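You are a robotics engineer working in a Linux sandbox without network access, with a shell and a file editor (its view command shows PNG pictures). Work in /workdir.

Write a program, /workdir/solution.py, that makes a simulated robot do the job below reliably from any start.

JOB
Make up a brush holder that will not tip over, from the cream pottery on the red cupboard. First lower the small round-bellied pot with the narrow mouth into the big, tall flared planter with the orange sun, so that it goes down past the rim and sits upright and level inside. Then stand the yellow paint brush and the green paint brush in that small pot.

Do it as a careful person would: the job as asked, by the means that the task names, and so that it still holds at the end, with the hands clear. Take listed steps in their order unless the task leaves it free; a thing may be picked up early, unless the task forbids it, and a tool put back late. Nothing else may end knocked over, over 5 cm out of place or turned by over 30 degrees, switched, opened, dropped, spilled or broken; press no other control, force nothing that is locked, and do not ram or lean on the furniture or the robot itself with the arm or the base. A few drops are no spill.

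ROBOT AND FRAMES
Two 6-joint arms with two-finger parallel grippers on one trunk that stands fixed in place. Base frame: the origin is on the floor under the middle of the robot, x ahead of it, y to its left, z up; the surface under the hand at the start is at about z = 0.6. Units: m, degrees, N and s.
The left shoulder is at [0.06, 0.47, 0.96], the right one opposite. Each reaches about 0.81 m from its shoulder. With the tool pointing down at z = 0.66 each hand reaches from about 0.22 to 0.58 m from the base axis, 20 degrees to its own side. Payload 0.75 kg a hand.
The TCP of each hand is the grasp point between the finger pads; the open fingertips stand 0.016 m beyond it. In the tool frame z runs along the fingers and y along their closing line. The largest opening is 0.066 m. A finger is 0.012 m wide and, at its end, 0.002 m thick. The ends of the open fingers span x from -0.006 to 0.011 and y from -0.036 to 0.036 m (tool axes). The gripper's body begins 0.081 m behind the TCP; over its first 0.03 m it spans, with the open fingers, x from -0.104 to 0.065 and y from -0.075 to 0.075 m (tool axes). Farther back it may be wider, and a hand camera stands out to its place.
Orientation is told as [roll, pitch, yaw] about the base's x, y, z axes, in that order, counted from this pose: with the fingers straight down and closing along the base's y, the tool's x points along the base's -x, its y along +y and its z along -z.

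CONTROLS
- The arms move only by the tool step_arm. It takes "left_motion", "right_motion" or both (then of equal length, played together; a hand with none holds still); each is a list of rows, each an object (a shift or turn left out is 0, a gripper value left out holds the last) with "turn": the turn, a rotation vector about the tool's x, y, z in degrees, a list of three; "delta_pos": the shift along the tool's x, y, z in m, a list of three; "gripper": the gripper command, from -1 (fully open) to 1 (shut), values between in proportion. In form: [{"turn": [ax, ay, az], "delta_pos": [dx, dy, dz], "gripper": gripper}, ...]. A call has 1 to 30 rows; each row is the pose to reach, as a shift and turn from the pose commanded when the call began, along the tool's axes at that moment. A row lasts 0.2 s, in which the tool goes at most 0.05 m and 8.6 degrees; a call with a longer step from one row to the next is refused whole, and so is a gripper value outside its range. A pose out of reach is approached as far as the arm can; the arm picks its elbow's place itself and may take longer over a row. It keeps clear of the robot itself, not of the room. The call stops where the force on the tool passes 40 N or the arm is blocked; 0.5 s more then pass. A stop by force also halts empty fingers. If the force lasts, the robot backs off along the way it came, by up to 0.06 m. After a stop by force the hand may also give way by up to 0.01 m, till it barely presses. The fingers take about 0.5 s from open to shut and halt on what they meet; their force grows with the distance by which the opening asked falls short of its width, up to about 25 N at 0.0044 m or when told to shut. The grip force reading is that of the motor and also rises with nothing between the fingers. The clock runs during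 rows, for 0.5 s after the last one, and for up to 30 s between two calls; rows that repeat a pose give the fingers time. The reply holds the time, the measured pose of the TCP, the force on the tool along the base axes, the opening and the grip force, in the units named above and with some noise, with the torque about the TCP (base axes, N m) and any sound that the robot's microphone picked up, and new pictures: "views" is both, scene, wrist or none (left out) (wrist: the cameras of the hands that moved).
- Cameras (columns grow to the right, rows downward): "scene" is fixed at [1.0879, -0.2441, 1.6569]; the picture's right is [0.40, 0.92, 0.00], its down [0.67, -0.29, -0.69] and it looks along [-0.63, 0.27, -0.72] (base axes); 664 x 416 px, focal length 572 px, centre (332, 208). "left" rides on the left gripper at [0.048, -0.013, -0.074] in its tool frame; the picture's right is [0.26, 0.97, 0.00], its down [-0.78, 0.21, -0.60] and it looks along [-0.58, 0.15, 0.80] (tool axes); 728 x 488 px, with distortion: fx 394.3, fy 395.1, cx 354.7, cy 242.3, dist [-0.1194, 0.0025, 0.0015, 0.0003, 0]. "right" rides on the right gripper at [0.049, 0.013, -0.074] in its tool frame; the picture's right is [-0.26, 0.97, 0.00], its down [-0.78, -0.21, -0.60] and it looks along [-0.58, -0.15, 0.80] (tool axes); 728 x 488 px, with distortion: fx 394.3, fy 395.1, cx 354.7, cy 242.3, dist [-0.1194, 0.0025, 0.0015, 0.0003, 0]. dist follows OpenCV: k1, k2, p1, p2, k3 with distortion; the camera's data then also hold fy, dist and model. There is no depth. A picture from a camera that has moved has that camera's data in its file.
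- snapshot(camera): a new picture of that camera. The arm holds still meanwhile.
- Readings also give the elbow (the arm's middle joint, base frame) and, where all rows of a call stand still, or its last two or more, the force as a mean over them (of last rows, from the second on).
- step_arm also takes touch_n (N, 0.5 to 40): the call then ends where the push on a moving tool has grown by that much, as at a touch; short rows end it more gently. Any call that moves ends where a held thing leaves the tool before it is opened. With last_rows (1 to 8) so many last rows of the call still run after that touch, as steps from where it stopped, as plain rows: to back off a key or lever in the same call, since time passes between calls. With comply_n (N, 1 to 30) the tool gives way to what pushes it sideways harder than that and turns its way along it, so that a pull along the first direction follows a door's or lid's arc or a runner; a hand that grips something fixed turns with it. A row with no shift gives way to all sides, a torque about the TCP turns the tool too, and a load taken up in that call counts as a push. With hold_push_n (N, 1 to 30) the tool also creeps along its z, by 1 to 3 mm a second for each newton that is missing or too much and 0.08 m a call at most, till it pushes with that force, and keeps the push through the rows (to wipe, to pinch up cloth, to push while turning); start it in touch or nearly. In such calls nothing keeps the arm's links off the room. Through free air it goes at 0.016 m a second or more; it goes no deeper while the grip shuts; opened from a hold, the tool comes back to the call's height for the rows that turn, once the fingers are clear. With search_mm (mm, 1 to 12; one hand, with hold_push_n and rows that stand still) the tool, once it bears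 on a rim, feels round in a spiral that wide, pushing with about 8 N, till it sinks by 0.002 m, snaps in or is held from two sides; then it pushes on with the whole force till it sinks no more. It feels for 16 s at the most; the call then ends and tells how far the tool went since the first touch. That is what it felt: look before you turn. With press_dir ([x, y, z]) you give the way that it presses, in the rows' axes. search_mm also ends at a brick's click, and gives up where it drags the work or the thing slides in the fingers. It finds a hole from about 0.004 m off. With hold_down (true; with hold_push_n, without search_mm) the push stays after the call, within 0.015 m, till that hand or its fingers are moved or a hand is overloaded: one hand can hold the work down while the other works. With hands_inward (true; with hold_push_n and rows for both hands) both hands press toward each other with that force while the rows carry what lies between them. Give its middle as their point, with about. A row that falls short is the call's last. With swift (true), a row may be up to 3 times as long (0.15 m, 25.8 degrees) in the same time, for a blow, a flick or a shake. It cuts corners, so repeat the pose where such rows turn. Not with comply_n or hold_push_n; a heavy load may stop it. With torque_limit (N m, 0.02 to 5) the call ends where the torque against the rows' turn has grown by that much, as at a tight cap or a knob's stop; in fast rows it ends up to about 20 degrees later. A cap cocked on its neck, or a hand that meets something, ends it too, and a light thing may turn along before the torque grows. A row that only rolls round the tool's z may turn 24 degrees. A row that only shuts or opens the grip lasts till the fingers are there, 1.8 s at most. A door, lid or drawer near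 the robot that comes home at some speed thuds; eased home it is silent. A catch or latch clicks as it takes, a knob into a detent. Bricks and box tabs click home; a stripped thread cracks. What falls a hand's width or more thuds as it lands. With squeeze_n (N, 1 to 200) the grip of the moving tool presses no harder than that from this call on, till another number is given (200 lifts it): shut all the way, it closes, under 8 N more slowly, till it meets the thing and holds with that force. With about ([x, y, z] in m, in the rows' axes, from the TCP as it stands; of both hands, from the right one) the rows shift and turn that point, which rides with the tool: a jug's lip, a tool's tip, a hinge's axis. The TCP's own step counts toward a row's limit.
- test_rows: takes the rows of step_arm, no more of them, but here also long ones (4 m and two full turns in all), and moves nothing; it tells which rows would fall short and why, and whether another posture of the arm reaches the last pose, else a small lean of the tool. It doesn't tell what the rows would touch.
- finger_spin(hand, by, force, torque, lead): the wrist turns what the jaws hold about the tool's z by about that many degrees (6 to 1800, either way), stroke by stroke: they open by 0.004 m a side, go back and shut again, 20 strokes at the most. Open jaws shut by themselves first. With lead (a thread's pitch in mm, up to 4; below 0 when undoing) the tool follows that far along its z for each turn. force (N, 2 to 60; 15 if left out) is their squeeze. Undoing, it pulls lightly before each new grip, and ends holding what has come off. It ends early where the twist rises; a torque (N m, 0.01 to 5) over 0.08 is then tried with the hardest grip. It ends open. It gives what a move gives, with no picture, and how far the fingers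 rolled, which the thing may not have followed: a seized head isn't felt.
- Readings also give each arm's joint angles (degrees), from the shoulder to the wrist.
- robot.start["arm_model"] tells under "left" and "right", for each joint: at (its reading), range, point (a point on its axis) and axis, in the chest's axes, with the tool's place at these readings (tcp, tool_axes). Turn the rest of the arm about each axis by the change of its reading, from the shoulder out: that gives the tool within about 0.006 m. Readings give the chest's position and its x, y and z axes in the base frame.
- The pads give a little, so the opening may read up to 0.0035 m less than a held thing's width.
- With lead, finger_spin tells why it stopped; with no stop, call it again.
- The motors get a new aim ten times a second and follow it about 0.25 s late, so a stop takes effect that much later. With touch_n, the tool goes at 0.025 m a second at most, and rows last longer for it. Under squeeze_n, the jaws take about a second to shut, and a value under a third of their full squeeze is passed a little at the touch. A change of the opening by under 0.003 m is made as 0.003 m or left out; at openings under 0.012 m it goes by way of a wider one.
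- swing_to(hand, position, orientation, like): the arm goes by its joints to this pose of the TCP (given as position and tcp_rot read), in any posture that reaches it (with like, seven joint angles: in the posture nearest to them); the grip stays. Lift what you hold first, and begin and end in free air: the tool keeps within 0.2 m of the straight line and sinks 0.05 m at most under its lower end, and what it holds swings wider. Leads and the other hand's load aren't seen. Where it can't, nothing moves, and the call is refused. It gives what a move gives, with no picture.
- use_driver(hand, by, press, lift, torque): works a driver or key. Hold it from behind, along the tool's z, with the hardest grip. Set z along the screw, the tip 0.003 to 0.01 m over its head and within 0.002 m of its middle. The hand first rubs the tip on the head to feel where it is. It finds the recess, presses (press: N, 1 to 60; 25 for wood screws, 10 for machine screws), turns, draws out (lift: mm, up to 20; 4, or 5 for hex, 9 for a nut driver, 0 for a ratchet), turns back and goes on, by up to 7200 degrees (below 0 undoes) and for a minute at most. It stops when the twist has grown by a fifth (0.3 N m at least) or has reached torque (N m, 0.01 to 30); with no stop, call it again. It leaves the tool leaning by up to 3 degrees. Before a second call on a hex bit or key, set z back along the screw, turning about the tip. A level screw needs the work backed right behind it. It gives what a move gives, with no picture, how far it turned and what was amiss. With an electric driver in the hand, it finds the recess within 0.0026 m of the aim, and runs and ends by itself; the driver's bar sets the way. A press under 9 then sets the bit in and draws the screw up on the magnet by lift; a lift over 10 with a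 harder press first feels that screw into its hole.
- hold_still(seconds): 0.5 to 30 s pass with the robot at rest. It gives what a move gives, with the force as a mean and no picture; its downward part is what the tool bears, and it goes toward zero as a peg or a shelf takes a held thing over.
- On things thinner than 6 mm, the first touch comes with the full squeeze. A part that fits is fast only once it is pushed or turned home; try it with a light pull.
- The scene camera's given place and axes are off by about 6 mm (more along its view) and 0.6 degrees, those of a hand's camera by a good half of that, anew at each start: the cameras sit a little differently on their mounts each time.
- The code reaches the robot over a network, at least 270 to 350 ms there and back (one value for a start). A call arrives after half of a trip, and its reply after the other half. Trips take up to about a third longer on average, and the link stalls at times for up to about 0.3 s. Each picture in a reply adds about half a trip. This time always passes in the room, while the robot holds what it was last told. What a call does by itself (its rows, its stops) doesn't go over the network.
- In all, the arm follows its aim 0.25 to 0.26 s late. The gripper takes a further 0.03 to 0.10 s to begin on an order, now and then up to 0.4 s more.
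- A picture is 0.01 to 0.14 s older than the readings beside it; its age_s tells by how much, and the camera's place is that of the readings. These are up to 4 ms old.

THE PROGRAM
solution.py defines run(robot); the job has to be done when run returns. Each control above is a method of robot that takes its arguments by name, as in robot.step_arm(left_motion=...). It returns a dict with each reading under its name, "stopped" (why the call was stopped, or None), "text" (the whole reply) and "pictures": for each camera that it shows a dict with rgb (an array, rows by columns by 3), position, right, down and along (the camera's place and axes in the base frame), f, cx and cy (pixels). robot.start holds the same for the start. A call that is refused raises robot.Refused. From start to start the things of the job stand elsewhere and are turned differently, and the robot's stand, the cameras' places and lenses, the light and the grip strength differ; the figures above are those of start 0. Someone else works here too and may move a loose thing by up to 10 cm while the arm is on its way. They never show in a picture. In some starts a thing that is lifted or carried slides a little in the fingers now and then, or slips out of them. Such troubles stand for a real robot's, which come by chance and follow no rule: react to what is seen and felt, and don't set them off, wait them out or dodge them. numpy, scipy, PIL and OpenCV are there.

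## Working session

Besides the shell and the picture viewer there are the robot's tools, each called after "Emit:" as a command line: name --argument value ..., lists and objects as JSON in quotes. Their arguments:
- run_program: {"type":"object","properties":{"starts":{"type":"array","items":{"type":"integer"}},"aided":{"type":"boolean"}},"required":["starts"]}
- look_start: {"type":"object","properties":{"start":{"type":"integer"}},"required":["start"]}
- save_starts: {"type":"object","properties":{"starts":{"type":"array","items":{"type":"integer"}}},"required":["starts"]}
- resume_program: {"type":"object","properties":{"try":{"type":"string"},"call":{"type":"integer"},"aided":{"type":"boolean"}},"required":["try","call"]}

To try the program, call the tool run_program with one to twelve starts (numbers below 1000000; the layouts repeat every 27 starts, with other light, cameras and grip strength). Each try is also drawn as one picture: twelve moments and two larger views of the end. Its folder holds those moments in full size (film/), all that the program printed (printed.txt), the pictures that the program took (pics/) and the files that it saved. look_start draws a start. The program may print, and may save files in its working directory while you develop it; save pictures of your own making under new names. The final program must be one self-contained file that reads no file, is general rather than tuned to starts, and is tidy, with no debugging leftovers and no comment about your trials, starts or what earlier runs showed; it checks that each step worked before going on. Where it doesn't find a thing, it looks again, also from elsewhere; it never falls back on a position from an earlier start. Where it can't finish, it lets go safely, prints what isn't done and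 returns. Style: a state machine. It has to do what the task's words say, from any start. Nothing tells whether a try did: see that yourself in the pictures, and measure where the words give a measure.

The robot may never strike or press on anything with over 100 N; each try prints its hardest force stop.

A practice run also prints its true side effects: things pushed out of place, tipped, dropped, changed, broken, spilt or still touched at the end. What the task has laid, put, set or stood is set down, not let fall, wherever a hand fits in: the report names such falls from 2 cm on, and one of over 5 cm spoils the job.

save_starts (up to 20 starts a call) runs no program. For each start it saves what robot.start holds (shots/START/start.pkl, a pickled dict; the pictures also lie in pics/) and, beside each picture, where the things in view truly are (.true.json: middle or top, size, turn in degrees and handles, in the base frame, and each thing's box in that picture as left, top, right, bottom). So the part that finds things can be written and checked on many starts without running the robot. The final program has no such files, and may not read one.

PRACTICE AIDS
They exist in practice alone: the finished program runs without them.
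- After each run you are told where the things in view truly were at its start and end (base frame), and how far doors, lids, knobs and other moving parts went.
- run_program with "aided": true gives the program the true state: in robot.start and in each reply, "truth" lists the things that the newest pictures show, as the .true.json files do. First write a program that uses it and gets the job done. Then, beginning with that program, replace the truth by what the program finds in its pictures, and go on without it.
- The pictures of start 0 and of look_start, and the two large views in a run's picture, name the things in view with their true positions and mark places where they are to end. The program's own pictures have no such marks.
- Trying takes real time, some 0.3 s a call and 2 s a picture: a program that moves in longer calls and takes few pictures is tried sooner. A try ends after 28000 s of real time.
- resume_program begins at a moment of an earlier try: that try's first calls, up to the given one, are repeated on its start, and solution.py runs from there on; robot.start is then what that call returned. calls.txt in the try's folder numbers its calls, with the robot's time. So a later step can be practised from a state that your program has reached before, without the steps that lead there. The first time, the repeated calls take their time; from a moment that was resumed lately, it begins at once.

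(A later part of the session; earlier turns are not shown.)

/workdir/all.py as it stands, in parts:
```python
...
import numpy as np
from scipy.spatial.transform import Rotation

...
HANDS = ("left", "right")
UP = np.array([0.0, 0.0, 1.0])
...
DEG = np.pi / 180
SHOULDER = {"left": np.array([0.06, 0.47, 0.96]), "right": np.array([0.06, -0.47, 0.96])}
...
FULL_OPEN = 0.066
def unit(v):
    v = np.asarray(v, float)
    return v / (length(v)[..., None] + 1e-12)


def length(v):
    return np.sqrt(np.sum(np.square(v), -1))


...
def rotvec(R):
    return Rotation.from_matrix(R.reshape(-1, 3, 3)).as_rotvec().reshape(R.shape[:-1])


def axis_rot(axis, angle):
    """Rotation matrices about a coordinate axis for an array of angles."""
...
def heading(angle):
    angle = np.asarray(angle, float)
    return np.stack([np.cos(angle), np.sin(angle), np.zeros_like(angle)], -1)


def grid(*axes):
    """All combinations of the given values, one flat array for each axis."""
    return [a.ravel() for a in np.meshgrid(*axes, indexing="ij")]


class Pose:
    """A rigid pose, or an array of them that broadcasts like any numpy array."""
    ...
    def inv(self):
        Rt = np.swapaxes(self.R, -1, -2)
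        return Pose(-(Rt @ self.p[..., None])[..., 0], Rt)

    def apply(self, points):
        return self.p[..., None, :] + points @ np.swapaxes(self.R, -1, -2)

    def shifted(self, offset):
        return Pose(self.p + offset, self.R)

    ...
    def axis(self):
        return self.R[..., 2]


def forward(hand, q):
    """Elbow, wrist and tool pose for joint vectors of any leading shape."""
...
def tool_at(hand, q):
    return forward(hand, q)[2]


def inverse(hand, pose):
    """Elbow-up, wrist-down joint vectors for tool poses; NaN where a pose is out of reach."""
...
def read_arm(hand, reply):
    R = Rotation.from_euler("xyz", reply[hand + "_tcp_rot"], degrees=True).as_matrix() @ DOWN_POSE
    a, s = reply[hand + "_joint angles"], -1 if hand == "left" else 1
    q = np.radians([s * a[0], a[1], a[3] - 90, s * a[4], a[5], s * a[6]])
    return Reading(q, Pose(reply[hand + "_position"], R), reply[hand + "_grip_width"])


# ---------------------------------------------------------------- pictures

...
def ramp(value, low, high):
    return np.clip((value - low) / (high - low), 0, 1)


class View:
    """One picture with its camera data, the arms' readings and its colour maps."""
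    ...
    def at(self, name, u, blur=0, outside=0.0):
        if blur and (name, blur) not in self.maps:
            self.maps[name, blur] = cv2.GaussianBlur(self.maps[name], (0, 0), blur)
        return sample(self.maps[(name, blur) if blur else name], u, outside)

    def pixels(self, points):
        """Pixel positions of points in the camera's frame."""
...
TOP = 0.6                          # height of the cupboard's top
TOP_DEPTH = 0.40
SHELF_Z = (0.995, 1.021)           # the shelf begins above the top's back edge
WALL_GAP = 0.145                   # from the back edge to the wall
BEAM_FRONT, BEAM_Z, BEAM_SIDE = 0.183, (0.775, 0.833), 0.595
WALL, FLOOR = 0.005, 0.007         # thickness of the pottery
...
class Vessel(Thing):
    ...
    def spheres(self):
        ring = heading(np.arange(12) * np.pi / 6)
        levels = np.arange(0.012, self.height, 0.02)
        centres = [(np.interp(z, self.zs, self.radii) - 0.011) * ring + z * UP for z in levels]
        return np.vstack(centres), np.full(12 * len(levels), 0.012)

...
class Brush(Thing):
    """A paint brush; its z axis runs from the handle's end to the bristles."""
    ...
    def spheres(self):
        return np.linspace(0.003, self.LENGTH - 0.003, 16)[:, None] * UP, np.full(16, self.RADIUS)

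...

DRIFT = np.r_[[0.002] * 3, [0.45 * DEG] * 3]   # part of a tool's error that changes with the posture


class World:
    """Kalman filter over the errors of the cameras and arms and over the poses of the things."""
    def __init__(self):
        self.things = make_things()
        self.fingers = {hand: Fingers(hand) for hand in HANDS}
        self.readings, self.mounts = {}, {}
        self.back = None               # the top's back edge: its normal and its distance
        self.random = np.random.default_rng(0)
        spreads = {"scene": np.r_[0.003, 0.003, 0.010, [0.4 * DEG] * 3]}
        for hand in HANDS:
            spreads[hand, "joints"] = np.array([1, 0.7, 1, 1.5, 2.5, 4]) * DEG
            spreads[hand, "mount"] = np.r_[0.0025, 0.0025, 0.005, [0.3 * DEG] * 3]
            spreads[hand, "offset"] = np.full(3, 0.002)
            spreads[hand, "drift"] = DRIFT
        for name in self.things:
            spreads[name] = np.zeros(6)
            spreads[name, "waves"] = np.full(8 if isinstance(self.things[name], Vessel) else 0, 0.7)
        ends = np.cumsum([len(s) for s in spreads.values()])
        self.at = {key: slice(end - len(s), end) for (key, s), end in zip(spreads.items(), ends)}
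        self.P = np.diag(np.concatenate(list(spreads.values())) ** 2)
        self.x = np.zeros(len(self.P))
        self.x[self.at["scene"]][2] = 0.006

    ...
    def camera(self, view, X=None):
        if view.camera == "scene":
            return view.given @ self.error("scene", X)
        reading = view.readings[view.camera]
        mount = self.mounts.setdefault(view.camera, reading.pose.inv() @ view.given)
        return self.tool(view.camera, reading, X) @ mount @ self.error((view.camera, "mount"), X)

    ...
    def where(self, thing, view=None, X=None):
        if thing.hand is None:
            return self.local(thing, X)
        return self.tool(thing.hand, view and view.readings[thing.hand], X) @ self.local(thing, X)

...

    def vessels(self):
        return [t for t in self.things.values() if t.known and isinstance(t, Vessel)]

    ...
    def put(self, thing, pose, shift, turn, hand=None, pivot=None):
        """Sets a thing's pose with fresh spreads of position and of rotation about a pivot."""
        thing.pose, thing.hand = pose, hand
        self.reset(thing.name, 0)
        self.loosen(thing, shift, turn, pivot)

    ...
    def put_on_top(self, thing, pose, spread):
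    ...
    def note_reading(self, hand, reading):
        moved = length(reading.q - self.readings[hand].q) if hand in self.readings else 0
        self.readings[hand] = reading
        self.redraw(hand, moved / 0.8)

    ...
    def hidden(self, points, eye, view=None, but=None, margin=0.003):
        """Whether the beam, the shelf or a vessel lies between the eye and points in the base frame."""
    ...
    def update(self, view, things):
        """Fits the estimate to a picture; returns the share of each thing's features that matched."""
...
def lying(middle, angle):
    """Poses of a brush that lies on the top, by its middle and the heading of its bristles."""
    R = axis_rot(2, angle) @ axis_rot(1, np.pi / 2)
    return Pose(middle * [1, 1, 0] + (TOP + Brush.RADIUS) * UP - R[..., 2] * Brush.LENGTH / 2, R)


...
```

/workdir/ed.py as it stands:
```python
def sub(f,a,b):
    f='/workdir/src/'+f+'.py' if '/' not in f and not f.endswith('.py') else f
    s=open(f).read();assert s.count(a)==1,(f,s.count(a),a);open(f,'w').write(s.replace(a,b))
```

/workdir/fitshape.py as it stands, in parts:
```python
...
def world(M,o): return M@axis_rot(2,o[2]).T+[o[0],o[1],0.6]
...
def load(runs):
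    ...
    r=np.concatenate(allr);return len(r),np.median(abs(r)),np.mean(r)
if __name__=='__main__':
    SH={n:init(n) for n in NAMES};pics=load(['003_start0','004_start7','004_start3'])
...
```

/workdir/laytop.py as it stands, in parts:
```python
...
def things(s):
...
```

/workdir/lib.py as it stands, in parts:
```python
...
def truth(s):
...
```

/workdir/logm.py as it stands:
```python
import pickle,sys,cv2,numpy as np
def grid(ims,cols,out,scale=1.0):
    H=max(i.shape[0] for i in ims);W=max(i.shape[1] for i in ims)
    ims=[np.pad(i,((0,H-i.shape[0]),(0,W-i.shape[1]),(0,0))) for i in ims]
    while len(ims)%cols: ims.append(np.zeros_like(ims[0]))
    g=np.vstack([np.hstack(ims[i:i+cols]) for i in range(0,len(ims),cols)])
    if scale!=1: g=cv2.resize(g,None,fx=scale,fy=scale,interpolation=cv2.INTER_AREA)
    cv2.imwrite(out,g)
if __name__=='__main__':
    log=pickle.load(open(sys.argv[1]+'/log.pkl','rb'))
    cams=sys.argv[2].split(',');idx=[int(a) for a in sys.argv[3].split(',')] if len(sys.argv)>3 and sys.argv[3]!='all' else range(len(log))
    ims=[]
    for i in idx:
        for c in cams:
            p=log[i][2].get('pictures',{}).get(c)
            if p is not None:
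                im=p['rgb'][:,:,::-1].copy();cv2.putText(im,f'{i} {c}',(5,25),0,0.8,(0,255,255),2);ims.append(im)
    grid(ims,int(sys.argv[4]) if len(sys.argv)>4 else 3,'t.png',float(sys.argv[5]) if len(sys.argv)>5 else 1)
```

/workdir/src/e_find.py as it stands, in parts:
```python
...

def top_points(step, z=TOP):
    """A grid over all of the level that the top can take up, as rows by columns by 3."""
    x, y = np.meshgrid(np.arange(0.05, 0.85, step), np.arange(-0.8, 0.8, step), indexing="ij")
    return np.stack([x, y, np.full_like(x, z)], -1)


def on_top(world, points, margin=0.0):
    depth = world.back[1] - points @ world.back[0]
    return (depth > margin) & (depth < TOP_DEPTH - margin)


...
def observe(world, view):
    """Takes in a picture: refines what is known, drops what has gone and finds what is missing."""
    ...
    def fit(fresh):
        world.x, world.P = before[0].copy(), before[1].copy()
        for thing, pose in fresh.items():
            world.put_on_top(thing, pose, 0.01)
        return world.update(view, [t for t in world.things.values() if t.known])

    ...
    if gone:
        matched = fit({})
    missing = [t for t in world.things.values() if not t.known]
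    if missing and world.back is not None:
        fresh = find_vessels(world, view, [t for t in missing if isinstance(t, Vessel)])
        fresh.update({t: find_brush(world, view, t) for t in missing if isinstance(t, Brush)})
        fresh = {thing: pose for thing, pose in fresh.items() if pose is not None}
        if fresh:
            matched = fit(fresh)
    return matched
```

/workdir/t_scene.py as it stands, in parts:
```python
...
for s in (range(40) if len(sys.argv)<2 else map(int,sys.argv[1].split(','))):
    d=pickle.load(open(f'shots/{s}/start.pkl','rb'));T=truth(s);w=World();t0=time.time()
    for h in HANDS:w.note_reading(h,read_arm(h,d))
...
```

```bash
cd /workdir; cat > src/f_space.py <<'EOF'


# ---------------------------------------------------------------- free space and paths

Q_LOW = np.array([-150, -90, -62, -150, 14, -168]) * DEG
Q_HIGH = np.array([150, 68, 78, 150, 118, 168]) * DEG
TIP_SPHERES, FINGER_SPHERES = 4, 16


def hand_spheres(hand, width):
    """Spheres that fill the gripper in the tool's frame: fingertips first, then fingers, then the rest."""
    finger = [(0.003, 0.002, 0.012, 0.005), (0.002, 0.004, 0.002, 0.007),
              (0.006, 0.008, -0.012, 0.008), (-0.006, 0.008, -0.012, 0.008),
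              (0.013, 0.010, -0.028, 0.010), (-0.013, 0.010, -0.028, 0.010),
              (0.018, 0.011, -0.046, 0.012), (-0.018, 0.011, -0.046, 0.012),
              (0.012, 0.016, -0.068, 0.016), (-0.012, 0.016, -0.068, 0.016)]
    rows = [(x, side * (width / 2 + y), z, r) for x, y, z, r in finger for side in (1, -1)]
    rows += [(x, y, -0.093, 0.016) for x in (-0.015, 0.015) for y in (-0.061, -0.03, 0, 0.03, 0.061)]
    rows += [(-0.083, 0, -0.108, 0.031), (-0.045, 0, -0.115, 0.02),
             (0.053, -0.013 if hand == "left" else 0.013, -0.081, 0.014),
             (0, 0, -0.125, 0.035), (0, 0, -0.16, 0.04), (0, 0, -0.2, 0.042)]
    rows = np.array(rows)
    return rows[:, :3], rows[:, 3]


def arm_spheres(hand, q, width):
    elbow, wrist, tool = forward(hand, q)
    centres, radii = hand_spheres(hand, width)
    f, g = np.linspace(0, 0.83, 6)[:, None], np.array([0.5, 0.75])[:, None]
    fore = elbow[..., None, :] * (1 - f) + wrist[..., None, :] * f
    upper = SHOULDER[hand] * (1 - g) + elbow[..., None, :] * g
    return (np.concatenate([tool.apply(centres), fore, upper], -2),
            np.r_[radii, 0.05, 0.045, 0.04, 0.035, 0.035, 0.04, 0.05, 0.05])


def corner_gap(a, b):
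    """Distance from a solid quadrant, given the distances beyond its two faces."""
    return np.hypot(np.maximum(a, 0), np.maximum(b, 0)) + np.minimum(np.maximum(a, b), 0)


class Space:
    """What one arm must keep clear of, as the world is estimated now."""

    def __init__(self, world, hand, without=None, other_arm=True):
        self.world, self.hand = world, hand
        self.things = [(t, world.where(t).inv()) for t in world.things.values()
                       if t.known and t.hand is None and t is not without]
        self.offsets = world.x[world.at[hand, "joints"]]
        self.other = None
        if other_arm:
            other = HANDS[hand == "left"]
            centres, radii = arm_spheres(other, world.joints(other), world.readings[other].width)
            keep = np.r_[0:FINGER_SPHERES:3, FINGER_SPHERES:len(radii)]
            self.other = centres[keep], radii[keep] + 0.015

    def slack(self, q):
        """How far joint vectors are from the nearest limit; NaN counts as beyond it."""
        motor = np.nan_to_num(q - self.offsets, nan=9)
        return np.minimum(motor - Q_LOW, Q_HIGH - motor)

    def clearance(self, q, width, load=None, touch=()):
        """Least gap for each joint vector. The fingers may meet what is in `touch`; `load` is (thing, pose)."""
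        points, radii = arm_spheres(self.hand, q, width)
        links = np.arange(len(radii) - 8, len(radii))
        if load:
            centres, sizes = load[0].spheres()
            points = np.concatenate([points, (tool_at(self.hand, q) @ load[1]).apply(centres)], -2)
            radii = np.r_[radii, sizes]
        x, y, z = np.moveaxis(points, -1, 0)
        gap = z - TOP
        if "top" in touch:
            gap[..., :TIP_SPHERES] = 1
        beam = corner_gap(x - BEAM_FRONT, np.maximum(BEAM_Z[0] - z, z - BEAM_Z[1]))
        gap = np.minimum(gap, np.maximum(beam, np.abs(y) - BEAM_SIDE))
        tower = corner_gap(np.hypot(x - SHOULDER["left"][0], np.abs(y) - SHOULDER["left"][1]) - 0.09, z - 1.0)
        tower[..., links] = 1
        gap = np.minimum(gap, tower)
        if self.world.back:
            depth = self.world.back[1] - points @ self.world.back[0] - 0.015
            gap = np.minimum(gap, np.minimum(corner_gap(depth, SHELF_Z[0] - z), depth + WALL_GAP))
        for thing, into in self.things:
            apart = thing.gap(points @ into.R.T + into.p)
            if thing in touch:
                apart[..., :FINGER_SPHERES] = 1
            gap = np.minimum(gap, apart)
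        if self.other:
            centres, sizes = self.other
            squares = (points ** 2).sum(-1)[..., None] - 2 * points @ centres.T + (centres ** 2).sum(-1)
            gap = np.minimum(gap, (np.sqrt(np.maximum(squares, 0)) - sizes).min(-1))
        return (gap - radii).min(-1)

    def cost(self, stages, least=0.002):
        """Cost of passing through stages (poses, width, load, touch) of one shape; inf where it cannot be done."""
        shape = stages[0][0].shape
        index, total, first = np.arange(int(np.prod(shape))), 0, None
        joints = []
        for poses, *_ in stages:
            q = inverse(self.hand, Pose(poses.p.reshape(-1, 3)[index], poses.R.reshape(-1, 3, 3)[index]))
            slack = self.slack(q)
            first = q if first is None else first
            keep = (slack.min(-1) > 0) & (np.abs(q - first).max(-1) < 50 * DEG)
            total = np.maximum(total, (ramp(slack, np.array([8, 5, 14, 40, 16, 20]) * DEG, 0) ** 2).sum(-1))[keep]
            index, first, joints = index[keep], first[keep], [j[keep] for j in joints + [q]]
        tight = np.ones(len(index))
        for q, (_, *rest) in zip(joints, stages):
            live = np.flatnonzero(tight > least)
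            for part in np.array_split(live, len(live) // 3000 + 1):
                tight[part] = np.minimum(tight[part], self.clearance(q[part], *rest))
        costs = np.full(int(np.prod(shape)), np.inf)
        costs[index] = np.where(tight > least, total + 3 * ramp(tight, 0.022, 0) ** 2, np.inf)
        return costs.reshape(shape)

    def path(self, start, goal, width, load=None):
        """Joint vectors that lead from start to goal through free air, or None."""
        ends = np.array([start, goal])
        tips, gaps = tool_at(self.hand, ends).p, self.clearance(ends, width, load)

        def free(q):
            away = length(tool_at(self.hand, q).p[:, None] - tips)
            return self.clearance(q, width, load) > np.minimum((gaps - 0.003 + 0.2 * away).min(1), 0.028)

        def passable(a, b):
            steps = int(np.abs((b - a) * REACH).sum() / 0.012) + 2
            return free(np.linspace(a, b, steps)).all()

        if passable(start, goal):
            return [goal]
        random = self.world.random
        for spread in (0.5, 1, 1.6):
            share = np.clip(random.uniform(-0.3, 1.3, (500, 1)), 0, 1)
            nodes = start + share * (goal - start) + spread * random.uniform(0.2, 1, (500, 1)) * (
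                random.standard_normal((500, 6)) * [18, 18, 18, 10, 18, 10] - [0, 12, 0, 0, 0, 0]) * DEG
            nodes = nodes[(self.slack(nodes).min(1) > 0) & free(nodes)]
            nodes = np.vstack([ends, nodes[:160]])
            costs = length((nodes[:, None] - nodes) * REACH) + 0.06
            costs[0, 1] = costs[1, 0] = 0
            checked = set()
            for _ in range(200):
                before = dijkstra(costs, indices=1, return_predecessors=True)[1]
                if before[0] < 0:
                    break
                route = [0]
                while route[-1] != 1:
                    route.append(before[route[-1]])
                blocked = next((edge for edge in zip(route, route[1:])
                                if edge not in checked and not passable(*nodes[list(edge)])), None)
                if blocked is None:
                    return list(nodes[route[1:]])
                checked.update(zip(route, route[1:route.index(blocked[1])]))
                costs[blocked] = costs[blocked[::-1]] = 0
        return None


REACH = np.array([0.5, 0.5, 0.4, 0.2, 0.25, 0.12])   # about how far the hand goes for a radian of each joint
EOF
cat > src/g_plan.py <<'EOF'


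# ---------------------------------------------------------------- choice of hand, grip and place

POT_OPEN, POT_LOOSE, BRUSH_OPEN = 0.034, 0.018, 0.032
POT_LEAN = 19 * DEG                # how the pot's wall leans in at the rim
TIP_CORNERS = np.array([[0.0076, 0, 0.0175], [-0.0021, 0, 0.0168]])
RELAY_COST = 2.5

Plan = namedtuple("Plan", "hand thing grip spin relay cost")


def spun(angle):
    return Pose(np.zeros(3), axis_rot(2, angle))


def backed(poses, distance):
    return poses.shifted(-distance * poses.axis)


def is_pottery(thing):
    return isinstance(thing, Vessel)


def opening(thing):
    return POT_OPEN if is_pottery(thing) else BRUSH_OPEN


def grips(thing):
    """Tool poses in the thing's frame with their costs, and whether each will do for the last step."""
    if is_pottery(thing):
        pitch, side = grid(np.arange(-28, 29, 7) * DEG, [0, np.pi])
        lean = POT_LEAN if thing.name == "pot" else -10 * DEG
        R = axis_rot(1, np.pi - lean) @ axis_rot(2, side + np.pi / 2) @ axis_rot(1, pitch)
        p = [thing.radii[-1] - WALL / 2 + 0.003 * np.sin(lean), 0, thing.height - 0.003]
        return Pose(p, R), (pitch / (25 * DEG)) ** 2, np.ones(len(pitch), bool)
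    station, pitch, flip = grid([0.03, 0.055, 0.08, 0.105, 0.122, 0.14], np.arange(-35, 36, 10) * DEG, [0, np.pi])
    R = axis_rot(1, np.pi / 2 + pitch) @ axis_rot(2, flip + np.pi)
    depth = (TIP_CORNERS @ np.swapaxes(R, 1, 2))[..., 0]
    along = (depth.max(1) - Brush.RADIUS - 0.003 * R[:, 0, 0]) / R[:, 0, 2]
    held = np.stack([np.full_like(along, 0.003), 0 * along, along], -1)
    poses = Pose(station[:, None] * UP - (R @ held[..., None])[..., 0], R)
    costs = ((station - 0.118) / 0.07) ** 2 + (pitch / (38 * DEG)) ** 4 + 0.2 * (flip > 0)
    return poses, costs, (station > 0.1) & (flip == 0)


def spins(thing, step=10):
    """Turns about the thing's own axis that leave it as it is, and what they cost."""
    if is_pottery(thing):
        angles = np.arange(0, 360, step) * DEG
        return angles, 0 * angles
    angles = np.array([0, -10, 10, -20, 20, -28, 28] if step <= 10 else [0, -12, 12]) * DEG
    return angles, (angles / (16 * DEG)) ** 2


def resting(thing, pose):
    """The pose of a thing on the top with its spin set to zero."""
    if is_pottery(thing):
        return Pose(pose.p, np.eye(3))
    return Pose(pose.p, lying(pose.p, np.arctan2(pose.axis[..., 1], pose.axis[..., 0])).R)


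def hover(thing, tools):
    """Where the open hand waits above a grip."""
    return backed(tools, 0.055) if is_pottery(thing) else tools.shifted(0.055 * UP)


def top_stages(thing, tools):
    touch = (thing, "top")
    return [(tools, opening(thing), None, touch), (hover(thing, tools), opening(thing), None, ()),
            (tools.shifted(0.03 * UP), 0.008, None, touch)]


def goal_poses(world, thing):
    """Poses in which the thing may be let go at the end, and what they cost."""
    if is_pottery(thing):
        angles, costs = spins(thing)
        return Pose(world.where(world.things["planter"]).p + FLOOR * UP, axis_rot(2, angles)), costs
    pot = world.things["pot"]
    toward, lean, aside, spin = grid(np.arange(0, 360, 15) * DEG, np.array([12, 22, 31]) * DEG, [0, -0.011, 0.011],
                                     np.array([0, -25, 25, -50, 50]) * DEG)
    run = (pot.height - FLOOR) * np.tan(lean)
    foot = (np.maximum(0.008 - run, -0.02)[:, None] * heading(toward) + aside[:, None] * heading(toward + np.pi / 2))
    R = axis_rot(2, toward) @ axis_rot(1, lean) @ axis_rot(2, spin + np.pi)
    costs = 0.3 * ((lean - 20 * DEG) / (12 * DEG)) ** 2 + 0.15 * (aside != 0) + 0.6 * (spin / (50 * DEG)) ** 2
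    return Pose(world.where(pot).p + foot + (FLOOR + 0.003) * UP, R), costs


def goal_hover(thing, poses, tools):
    """Where the loaded hand waits above the goal, with the load just clear of the planter."""
    return tools.shifted(0.125 * UP if is_pottery(thing) else poses.axis * 0.125 / poses.axis[..., 2:])


def goal_costs(space, thing, poses, grip):
    """Cost of each goal pose with each grip, as grips by poses."""
    tools = poses[None] @ grip[:, None]
    above = goal_hover(thing, poses, tools)
    if is_pottery(thing):
        return space.cost([(tools, POT_LOOSE, None, ()), (above, 0.006, None, ()),
                           (backed(tools, 0.03), POT_LOOSE, None, ())], least=-0.001)
    costs = space.cost([(tools, BRUSH_OPEN, None, ()), (above, 0.008, None, ()),
                        (tools.toward(above, 0.4), 0.008, None, ()), (backed(tools, 0.07), BRUSH_OPEN, None, ())])
    shaft = poses.apply(np.arange(0.008, 0.26, 0.008)[:, None] * UP)
    for other, into in space.things:
        if not is_pottery(other):
            costs += 2 * ramp(other.gap(shaft @ into.R.T + into.p).min(1) - Brush.RADIUS, 0.008, -0.004)
    return costs


def free_spots(world, thing):
    """Poses on the bare top in which the thing can be set down for another grip, and what they cost."""
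    spots = top_points(0.025).reshape(-1, 3)
    spots = spots[on_top(world, spots, 0.03) & (length(spots - world.where(thing).p) < 0.45)]
    if is_pottery(thing):
        poses = Pose(spots, np.eye(3))
        outline, margin = np.vstack([thing.rings[0, ::4] * 1.3, [0, 0, 0]]), 0.02
    else:
        i, angle = grid(np.arange(0, len(spots)), np.arange(0, 360, 30) * DEG)
        poses = lying(spots[i], angle)
        outline, margin = np.array([(0, y, s) for s in np.arange(0, 0.181, 0.02) for y in (-0.012, 0.012)]), 0.008
    points = poses.apply(outline)
    depth = world.back[1] - points @ world.back[0]
    room = np.minimum(depth, TOP_DEPTH - depth).min(1)
    for other in world.things.values():
        if other.known and other is not thing and other.hand is None:
            pose = world.where(other)
            gap = length((points - pose.p)[..., :2]) - other.radius if is_pottery(other) \
                else other.gap(pose.inv().apply(points))
            room = np.minimum(room, gap.min(1))
    keep = (room > margin) & (world.is_bare(points) | (length((points - world.where(thing).p)[..., :2]) < 0.05)).all(1)
    return poses[keep], ramp(room[keep], margin + 0.025, margin)


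def top_costs(space, thing, poses, grip, step=10):
    """Cost of each grip with each spin for a thing that rests in these poses, as poses by grips by spins."""
    angles, costs = spins(thing, step)
    tools = poses[:, None, None] @ spun(angles)[None, None] @ grip[None, :, None]
    return space.cost(top_stages(thing, tools)) + costs


def choose_plan(world, thing, avoid=()):
    """The cheapest way to get a thing from the top to its goal, if need be by setting it down on the way."""
    grip, grip_costs, final = grips(thing)
    angles, here = spins(thing)[0], resting(thing, world.where(thing))
    goals, goal_extra = goal_poses(world, thing)
    picks, finish, plans = {}, {}, []
    for hand in HANDS:
        picks[hand] = top_costs(Space(world, hand, other_arm=False), thing, here[None], grip)[0] + grip_costs[:, None]
        for tried_hand, tried in avoid:
            if tried_hand == hand:
                tools = here @ spun(angles)[None] @ grip[:, None]
                alike = length(tools.p - tried.p) / 0.03 + length(tools.R - tried.R).sum(-1) / 1.2
                picks[hand] += 2 * ramp(alike, 1, 0)
        finish[hand] = np.full(len(grip_costs), np.inf)
        space = Space(world, hand, without=thing, other_arm=False)
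        finish[hand][final] = (goal_costs(space, thing, goals, grip[final]) + goal_extra).min(1)
        total = picks[hand] + finish[hand][:, None]
        g, s = np.unravel_index(total.argmin(), total.shape)
        plans.append(Plan(hand, thing, grip[g], angles[s], None, total[g, s]))
    if min(plan.cost for plan in plans) > RELAY_COST + 1:
        spots, spot_costs = free_spots(world, thing)
        spaces = {hand: Space(world, hand, without=thing, other_arm=False) for hand in HANDS}
        onward = np.full(len(spot_costs), np.inf)
        for hand in HANDS:
            good = cheapest(finish[hand] + grip_costs, 6)
            costs = top_costs(spaces[hand], thing, spots, grip[good], 20).min(2) + (finish[hand] + grip_costs)[good]
            onward = np.minimum(onward, costs.min(1, initial=np.inf))
        near = cheapest(onward + spot_costs, 400)
        for hand in HANDS:
            good = cheapest(picks[hand].min(1), 24)
            total = top_costs(spaces[hand], thing, spots[near], grip[good], 20).min(2) + picks[hand].min(1)[good] \
                + (onward + spot_costs)[near, None] + RELAY_COST
            if total.size:
                i, g = np.unravel_index(total.argmin(), total.shape)
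                plans.append(Plan(hand, thing, grip[good[g]], angles[picks[hand][good[g]].argmin()],
                                  spots[near[i]], total[i, g]))
    best = min(plans, key=lambda plan: plan.cost)
    return best if np.isfinite(best.cost) else None


def cheapest(costs, count):
    order = np.argsort(costs)[:count]
    return order[np.isfinite(costs[order])]


def choose_view(world, hand, targets, width, load=None, steep=False):
    """A posture from which the hand's camera sees the target points, or None."""
    random, count = world.random, 4000
    space, centre = Space(world, hand), targets.mean(0)
    size = length(targets - centre).max()
    slant = np.sqrt(random.uniform(0, 1, count)) * (30 if steep else 50) * DEG
    R = axis_rot(2, random.uniform(-np.pi, np.pi, count)) @ axis_rot(1, np.pi - slant) \
        @ axis_rot(2, random.uniform(-np.pi, np.pi, count))
    distance = random.uniform(0.16, 0.34, count) + size
    cameras = Pose(centre - distance[:, None] * R[..., 2], R @ axis_rot(0, -10 * DEG))
    q = inverse(hand, cameras @ world.mounts[hand].inv())
    keep = np.flatnonzero(space.slack(q).min(1) > 4 * DEG)[:500]
    keep = keep[space.clearance(q[keep], width, load) > 0.04]
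    costs = slant[keep] / 0.5 + distance[keep] / 0.25 + length((q[keep] - world.joints(hand)) * REACH) / 0.35
    best = [(cost + 4 * world.hidden(targets, cameras.p[i]).mean(), i)
            for cost, i in sorted(zip(costs, keep))[:40]]
    return q[min(best)[1]] if best else None


def choose_park(world, hand, eye):
    """A posture over the beam that leaves the top to the other arm and to the scene camera at `eye`."""
    side, space = 1 if hand == "left" else -1, Space(world, hand)
    waist, shoulder, elbow = grid(np.arange(-90, 91, 15) * DEG, np.array([-60, -45, -30]) * DEG,
                                  np.array([25, 40, 55]) * DEG)
    q = np.stack([waist, shoulder, elbow, 0 * waist, np.minimum(80 * DEG - shoulder - elbow, 100 * DEG), 0 * waist], -1)
    points, radii = arm_spheres(hand, q, FULL_OPEN)
    costs = length((q - world.joints(hand)) * REACH) - 4 * np.minimum(side * points[..., 1].min(1, initial=9) if side > 0
                                                                     else -points[..., 1].max(1), 0.3)
    for thing in world.things.values():
        if thing.known:
            ray = unit(world.where(thing).p - eye)
            miss = length(np.cross(points - eye, ray)) - radii
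            costs += (0.3 if thing.name in ("bowl", "cup") else 1) * ramp(miss.min(1), 0.06, 0)
    costs[space.clearance(q, FULL_OPEN) < 0.04] = np.inf
    return [q[i] for i in cheapest(costs, 4)]
EOF
python3 - <<'EOF'
from ed import sub
sub('a_kin','from scipy.spatial','from scipy.sparse.csgraph import dijkstra\nfrom scipy.spatial')
sub('d_world','''    def vessels(self):''','''    def is_bare(self, points):
        """Whether some picture has shown the bare top under these points."""
        i, j = (np.round((points[..., k] - CELLS[0, 0, k]) / 0.01).astype(int) for k in (0, 1))
        return self.bare[np.clip(i, 0, len(self.bare) - 1), np.clip(j, 0, self.bare.shape[1] - 1)]

    def vessels(self):''')
sub('d_world','''        self.random =''','''        self.bare = np.zeros(CELLS.shape[:2], bool)
        self.random =''')
s=open('src/e_find.py').read()
a=s.index('def top_points');b=s.index('def on_top')
fn=s[a:b];open('src/e_find.py','w').write(s[:a]+s[b:])
sub('d_world','DRIFT = np.r_[[0.002] * 3, [0.45 * DEG] * 3]   # part of a tool\'s error that changes with the posture\n',fn+'CELLS = top_points(0.01)\nDRIFT = np.r_[[0.0013] * 3, [0.3 * DEG] * 3]   # part of a tool\'s error that changes with the posture\n')
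sub('e_find','''            matched = fit(fresh)
''','''            matched = fit(fresh)
    ahead = world.camera(view).inv().apply(CELLS)
    if view.camera == "scene" or sum(m[0] for m in matched.values()) > 40:
        world.bare |= (view.at("red", view.pixels(ahead), 2) > 0.95) & (ahead[..., 2] > 0.05)
''')
EOF
cat > t_plan.py <<'EOF'
from lib import *
def truth_world(s):
    T=truth(s);w=World();d=pickle.load(open(f'shots/{s}/start.pkl','rb'))
    for h in HANDS:w.note_reading(h,read_arm(h,d))
    observe(w,View('scene',d['pictures']['scene'],w.readings))
    for h in HANDS:observe(w,View(h,d['pictures'][h],w.readings))
    if 'back' in T:w.back=T['back']
    for n,t in w.things.items():
        if n in T:w.put_on_top(t,Pose(T[n],np.eye(3)) if is_pottery(t) else lying(*T[n]),.002)
    w.bare|=length((CELLS-T.get('keys',CELLS[0,0]))[...,:2])>.14
    for h in HANDS:w.x[w.at[h,'joints']]=0
    return w
def desc(w,p):
    if p is None:return 'NONE'
    t=p.thing;g=p.grip
    if is_pottery(t):d='g%d'%round(np.degrees(np.arcsin(g.R[1,2])))
    else:d='s%d p%d r%d'%(1e3*g.apply(np.array([[.003,0,.013]]))[0,2],round(np.degrees(np.arcsin(-g.R[2,2]))),round(np.degrees(p.spin)))+('f' if g.R[2,0]<0 else '')
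    return f"{p.hand[0]} {d} {p.cost:.1f}"+('' if p.relay is None else ' ->(%.2f,%.2f)'%tuple(p.relay.p[:2]))
if __name__=='__main__':
  for s in (range(27) if len(sys.argv)<2 else map(int,sys.argv[1].split(','))):
    w=truth_world(s);out=[];t0=time.time()
    for n in('pot','yellow','green'):
        t=w.things[n];o=[]
        for k in range(3):
            p=choose_plan(w,t);o.append(desc(w,p))
            if p is None or p.relay is None:break
            w.put_on_top(t,p.relay,.002)
        goals,c=goal_poses(w,t)
        if p is not None:
            c=goal_costs(Space(w,p.hand,without=t,other_arm=False),t,goals,p.grip[None])[0]+c;o[-1]+=' (%.1f)'%c.min()
        w.put(t,goals[c.argmin()],[0,0,0],[0,0,0]);out.append(n[0].upper()+': '+' '.join(o))
    print(s,' | '.join(out),'%.0fs'%(time.time()-t0),flush=True)
EOF
python3 t_plan.py
```

```text
Traceback (most recent call last):
  File "/workdir/t_plan.py", line 25, in <module>
    p=choose_plan(w,t);o.append(desc(w,p))
  File "/workdir/all.py", line 1159, in choose_plan
    finish[hand][final] = (goal_costs(space, thing, goals, grip[final]) + goal_extra).min(1)
                           ~~~~~~~~~~^^^^^^^^^^^^^^^^^^^^^^^^^^^^^^^^^^
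  File "/workdir/all.py", line 1105, in goal_costs
    (tools.toward(above, 0.4), 0.008, None, ()), (backed(tools, 0.07), BRUSH_OPEN, None, ())])
     ~~~~~~~~~~~~^^^^^^^^^^^^
  File "/workdir/all.py", line 91, in toward
    return Pose(self.p + share * (other.p - self.p), rot(share * rotvec(other.R @ self.R.T)) @ self.R)
                                                                        ~~~~~~~~^~~~~~~~~~
ValueError: matmul: Input operand 1 has a mismatch in its core dimension 0, with gufunc signature (n?,k),(k,m?)->(n?,m?) (size 1080 is different from 3)
```

```bash
cd /workdir; python3 - <<'EOF'
from ed import sub
sub('a_kin','rotvec(other.R @ self.R.T))','rotvec(other.R @ self.inv().R))')
sub('g_plan','(tools.toward(above, 0.4), 0.008, None, ()), (backed','(tools.shifted(0.4 * (above.p - tools.p)), 0.008, None, ()),\n                        (backed')
EOF
wc -l src/*.py; python3 t_plan.py
```

```text
  139 src/a_kin.py
   77 src/b_view.py
  214 src/c_things.py
  267 src/d_world.py
  152 src/e_find.py
  154 src/f_space.py
  221 src/g_plan.py
 1224 total
0 P: l g0 2.9 (2.9) | Y: r s140 p25 r0 2.1 (1.2) | G: l s79 p-15 r0f 7.8 ->(0.28,0.08) r s141 p35 r0 3.9 (2.5) 0s
1 P: l g0 2.9 (2.9) | Y: l s121 p-15 r0f 3.4 ->(0.28,0.02) l s140 p25 r0 0.6 (0.3) | G: l s121 p-5 r0 5.9 ->(0.50,0.22) l s141 p35 r0 3.3 (2.4) 1s
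2 P: l g0 2.9 (2.9) | Y: r s122 p5 r0 5.7 ->(0.48,-0.09) l s141 p35 r0 2.4 (0.6) | G: l s121 p-5 r0 7.7 ->(0.45,0.12) l s140 p25 r0 5.0 (3.9) 1s
3 P: r g-7 3.0 (2.9) | Y: r s105 p5 r-20 5.3 ->(0.36,-0.12) r s140 p25 r0 0.5 (0.1) | G: r s140 p25 r-10 3.4 (1.9) 1s
4 P: l g0 2.9 (2.9) | Y: r s140 p15 r0 4.8 ->(0.43,0.07) r s141 p35 r0 1.9 (0.9) | G: l s79 p-5 r10f 10.9 ->(0.26,0.10) r s141 p35 r0 5.2 (3.8) 1s
5 P: r g-21 4.2 (3.5) | Y: r s140 p15 r-10 3.1 (0.8) | G: r s140 p25 r-10 3.6 (2.4) 2s
6 P: l g-14 3.3 (2.8) | Y: r s122 p5 r10 4.8 ->(0.45,-0.07) l s140 p25 r0 0.8 (0.1) | G: l s54 p-15 r0f 8.0 ->(0.31,-0.00) l s141 p35 r0 3.2 (1.8) 1s
7 P: l g21 3.8 (2.9) | Y: r s104 p-15 r-10f 3.8 ->(0.33,-0.11) l s140 p15 r0 0.4 (0.2) | G: r s105 p5 r0f 6.3 ->(0.23,-0.13) l s140 p25 r0 2.4 (1.8) 1s
8 P: NONE | Y: r s140 p25 r10 3.2 (2.1) | G: r s122 p5 r28 10.5 ->(0.30,-0.16) l s140 p25 r0 1.1 (0.3) 0s
9 P: r g0 2.9 (2.9) | Y: r s140 p25 r-10 1.8 (0.1) | G: r s140 p25 r-10 2.9 (1.9) 0s
10 P: l g-14 3.3 (2.8) | Y: r s122 p5 r0 4.7 ->(0.45,-0.07) l s140 p25 r0 1.3 (0.6) | G: l s105 p15 r0 5.1 ->(0.52,0.10) l s141 p35 r0 2.1 (1.2) 1s
11 P: l g0 2.9 (2.9) | Y: r s140 p15 r-10 3.4 (2.3) | G: l s122 p5 r0f 5.2 ->(0.57,0.10) l s141 p35 r0 2.3 (1.0) 0s
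12 P: l g14 3.4 (2.9) | Y: r s140 p25 r20 4.9 (1.7) | G: NONE 0s
13 P: l g0 2.9 (2.9) | Y: l s104 p-15 r0f 4.0 ->(0.33,0.05) l s140 p25 r0 0.9 (0.6) | G: l s122 p5 r0 5.8 ->(0.50,0.22) l s141 p35 r0 3.3 (2.3) 1s
14 P: l g0 2.9 (2.9) | Y: r s141 p35 r0 3.1 (2.1) | G: NONE 0s
15 P: l g21 3.8 (2.9) | Y: r s29 p-5 r10 5.4 ->(0.30,-0.11) l s140 p15 r0 0.5 (0.2) | G: r s140 p5 r20 7.8 ->(0.50,-0.23) r s141 p35 r0 2.3 (1.4) 1s
16 P: l g0 2.9 (2.9) | Y: l s105 p5 r0 6.4 ->(0.48,0.07) r s141 p35 r0 2.3 (0.9) | G: l s141 p35 r0 7.4 (3.5) 0s
17 P: l g0 2.9 (2.9) | Y: l s104 p-5 r0 3.3 ->(0.48,0.17) l s140 p25 r0 0.7 (0.3) | G: l s79 p-15 r0f 6.5 ->(0.50,0.20) l s141 p35 r0 2.9 (1.8) 1s
18 P: l g0 2.9 (2.9) | Y: r s122 p5 r10 6.3 ->(0.48,-0.09) l s141 p35 r0 2.4 (0.6) | G: l s79 p-5 r0f 8.4 ->(0.45,0.12) l s140 p25 r0 5.0 (3.9) 1s
19 P: l g0 2.9 (2.9) | Y: l s141 p35 r10 3.3 (0.8) | G: l s139 p-5 r0f 9.8 ->(0.23,0.15) r s141 p35 r10 6.1 (3.9) 1s
20 P: NONE | Y: r s140 p25 r-10 2.1 (0.3) | G: r s121 p-5 r-10 5.4 ->(0.30,-0.19) l s140 p25 r0 2.2 (1.2) 1s
21 P: r g0 2.9 (2.9) | Y: r s140 p25 r10 2.5 (0.1) | G: r s140 p25 r0 2.4 (1.9) 0s
22 P: l g0 2.9 (2.9) | Y: r s105 p5 r10 6.4 ->(0.48,-0.09) l s141 p35 r0 2.4 (0.6) | G: l s140 p25 r10 5.0 (3.9) 0s
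23 P: r g21 3.7 (3.0) | Y: r s140 p15 r10 1.4 (0.7) | G: r s141 p35 r0 2.7 (1.7) 1s
24 P: l g0 2.9 (2.9) | Y: l s105 p5 r0 3.1 ->(0.36,0.05) l s140 p25 r0 0.5 (0.1) | G: l s79 p-25 r10f 6.7 ->(0.28,0.05) l s141 p35 r0 2.7 (1.7) 1s
25 P: r g21 3.6 (2.9) | Y: r s104 p-15 r-10 3.9 ->(0.33,-0.10) r s140 p25 r0 0.5 (0.2) | G: r s104 p-5 r-10 5.7 ->(0.55,-0.50) r s140 p25 r0 2.4 (2.1) 2s
26 P: l g0 2.9 (2.9) | Y: l s140 p5 r0 5.9 ->(0.45,-0.04) l s123 p35 r0 3.1 (0.9) | G: l s139 p-15 r0f 9.8 ->(0.26,0.10) r s141 p35 r0 5.4 (3.9) 1s
```

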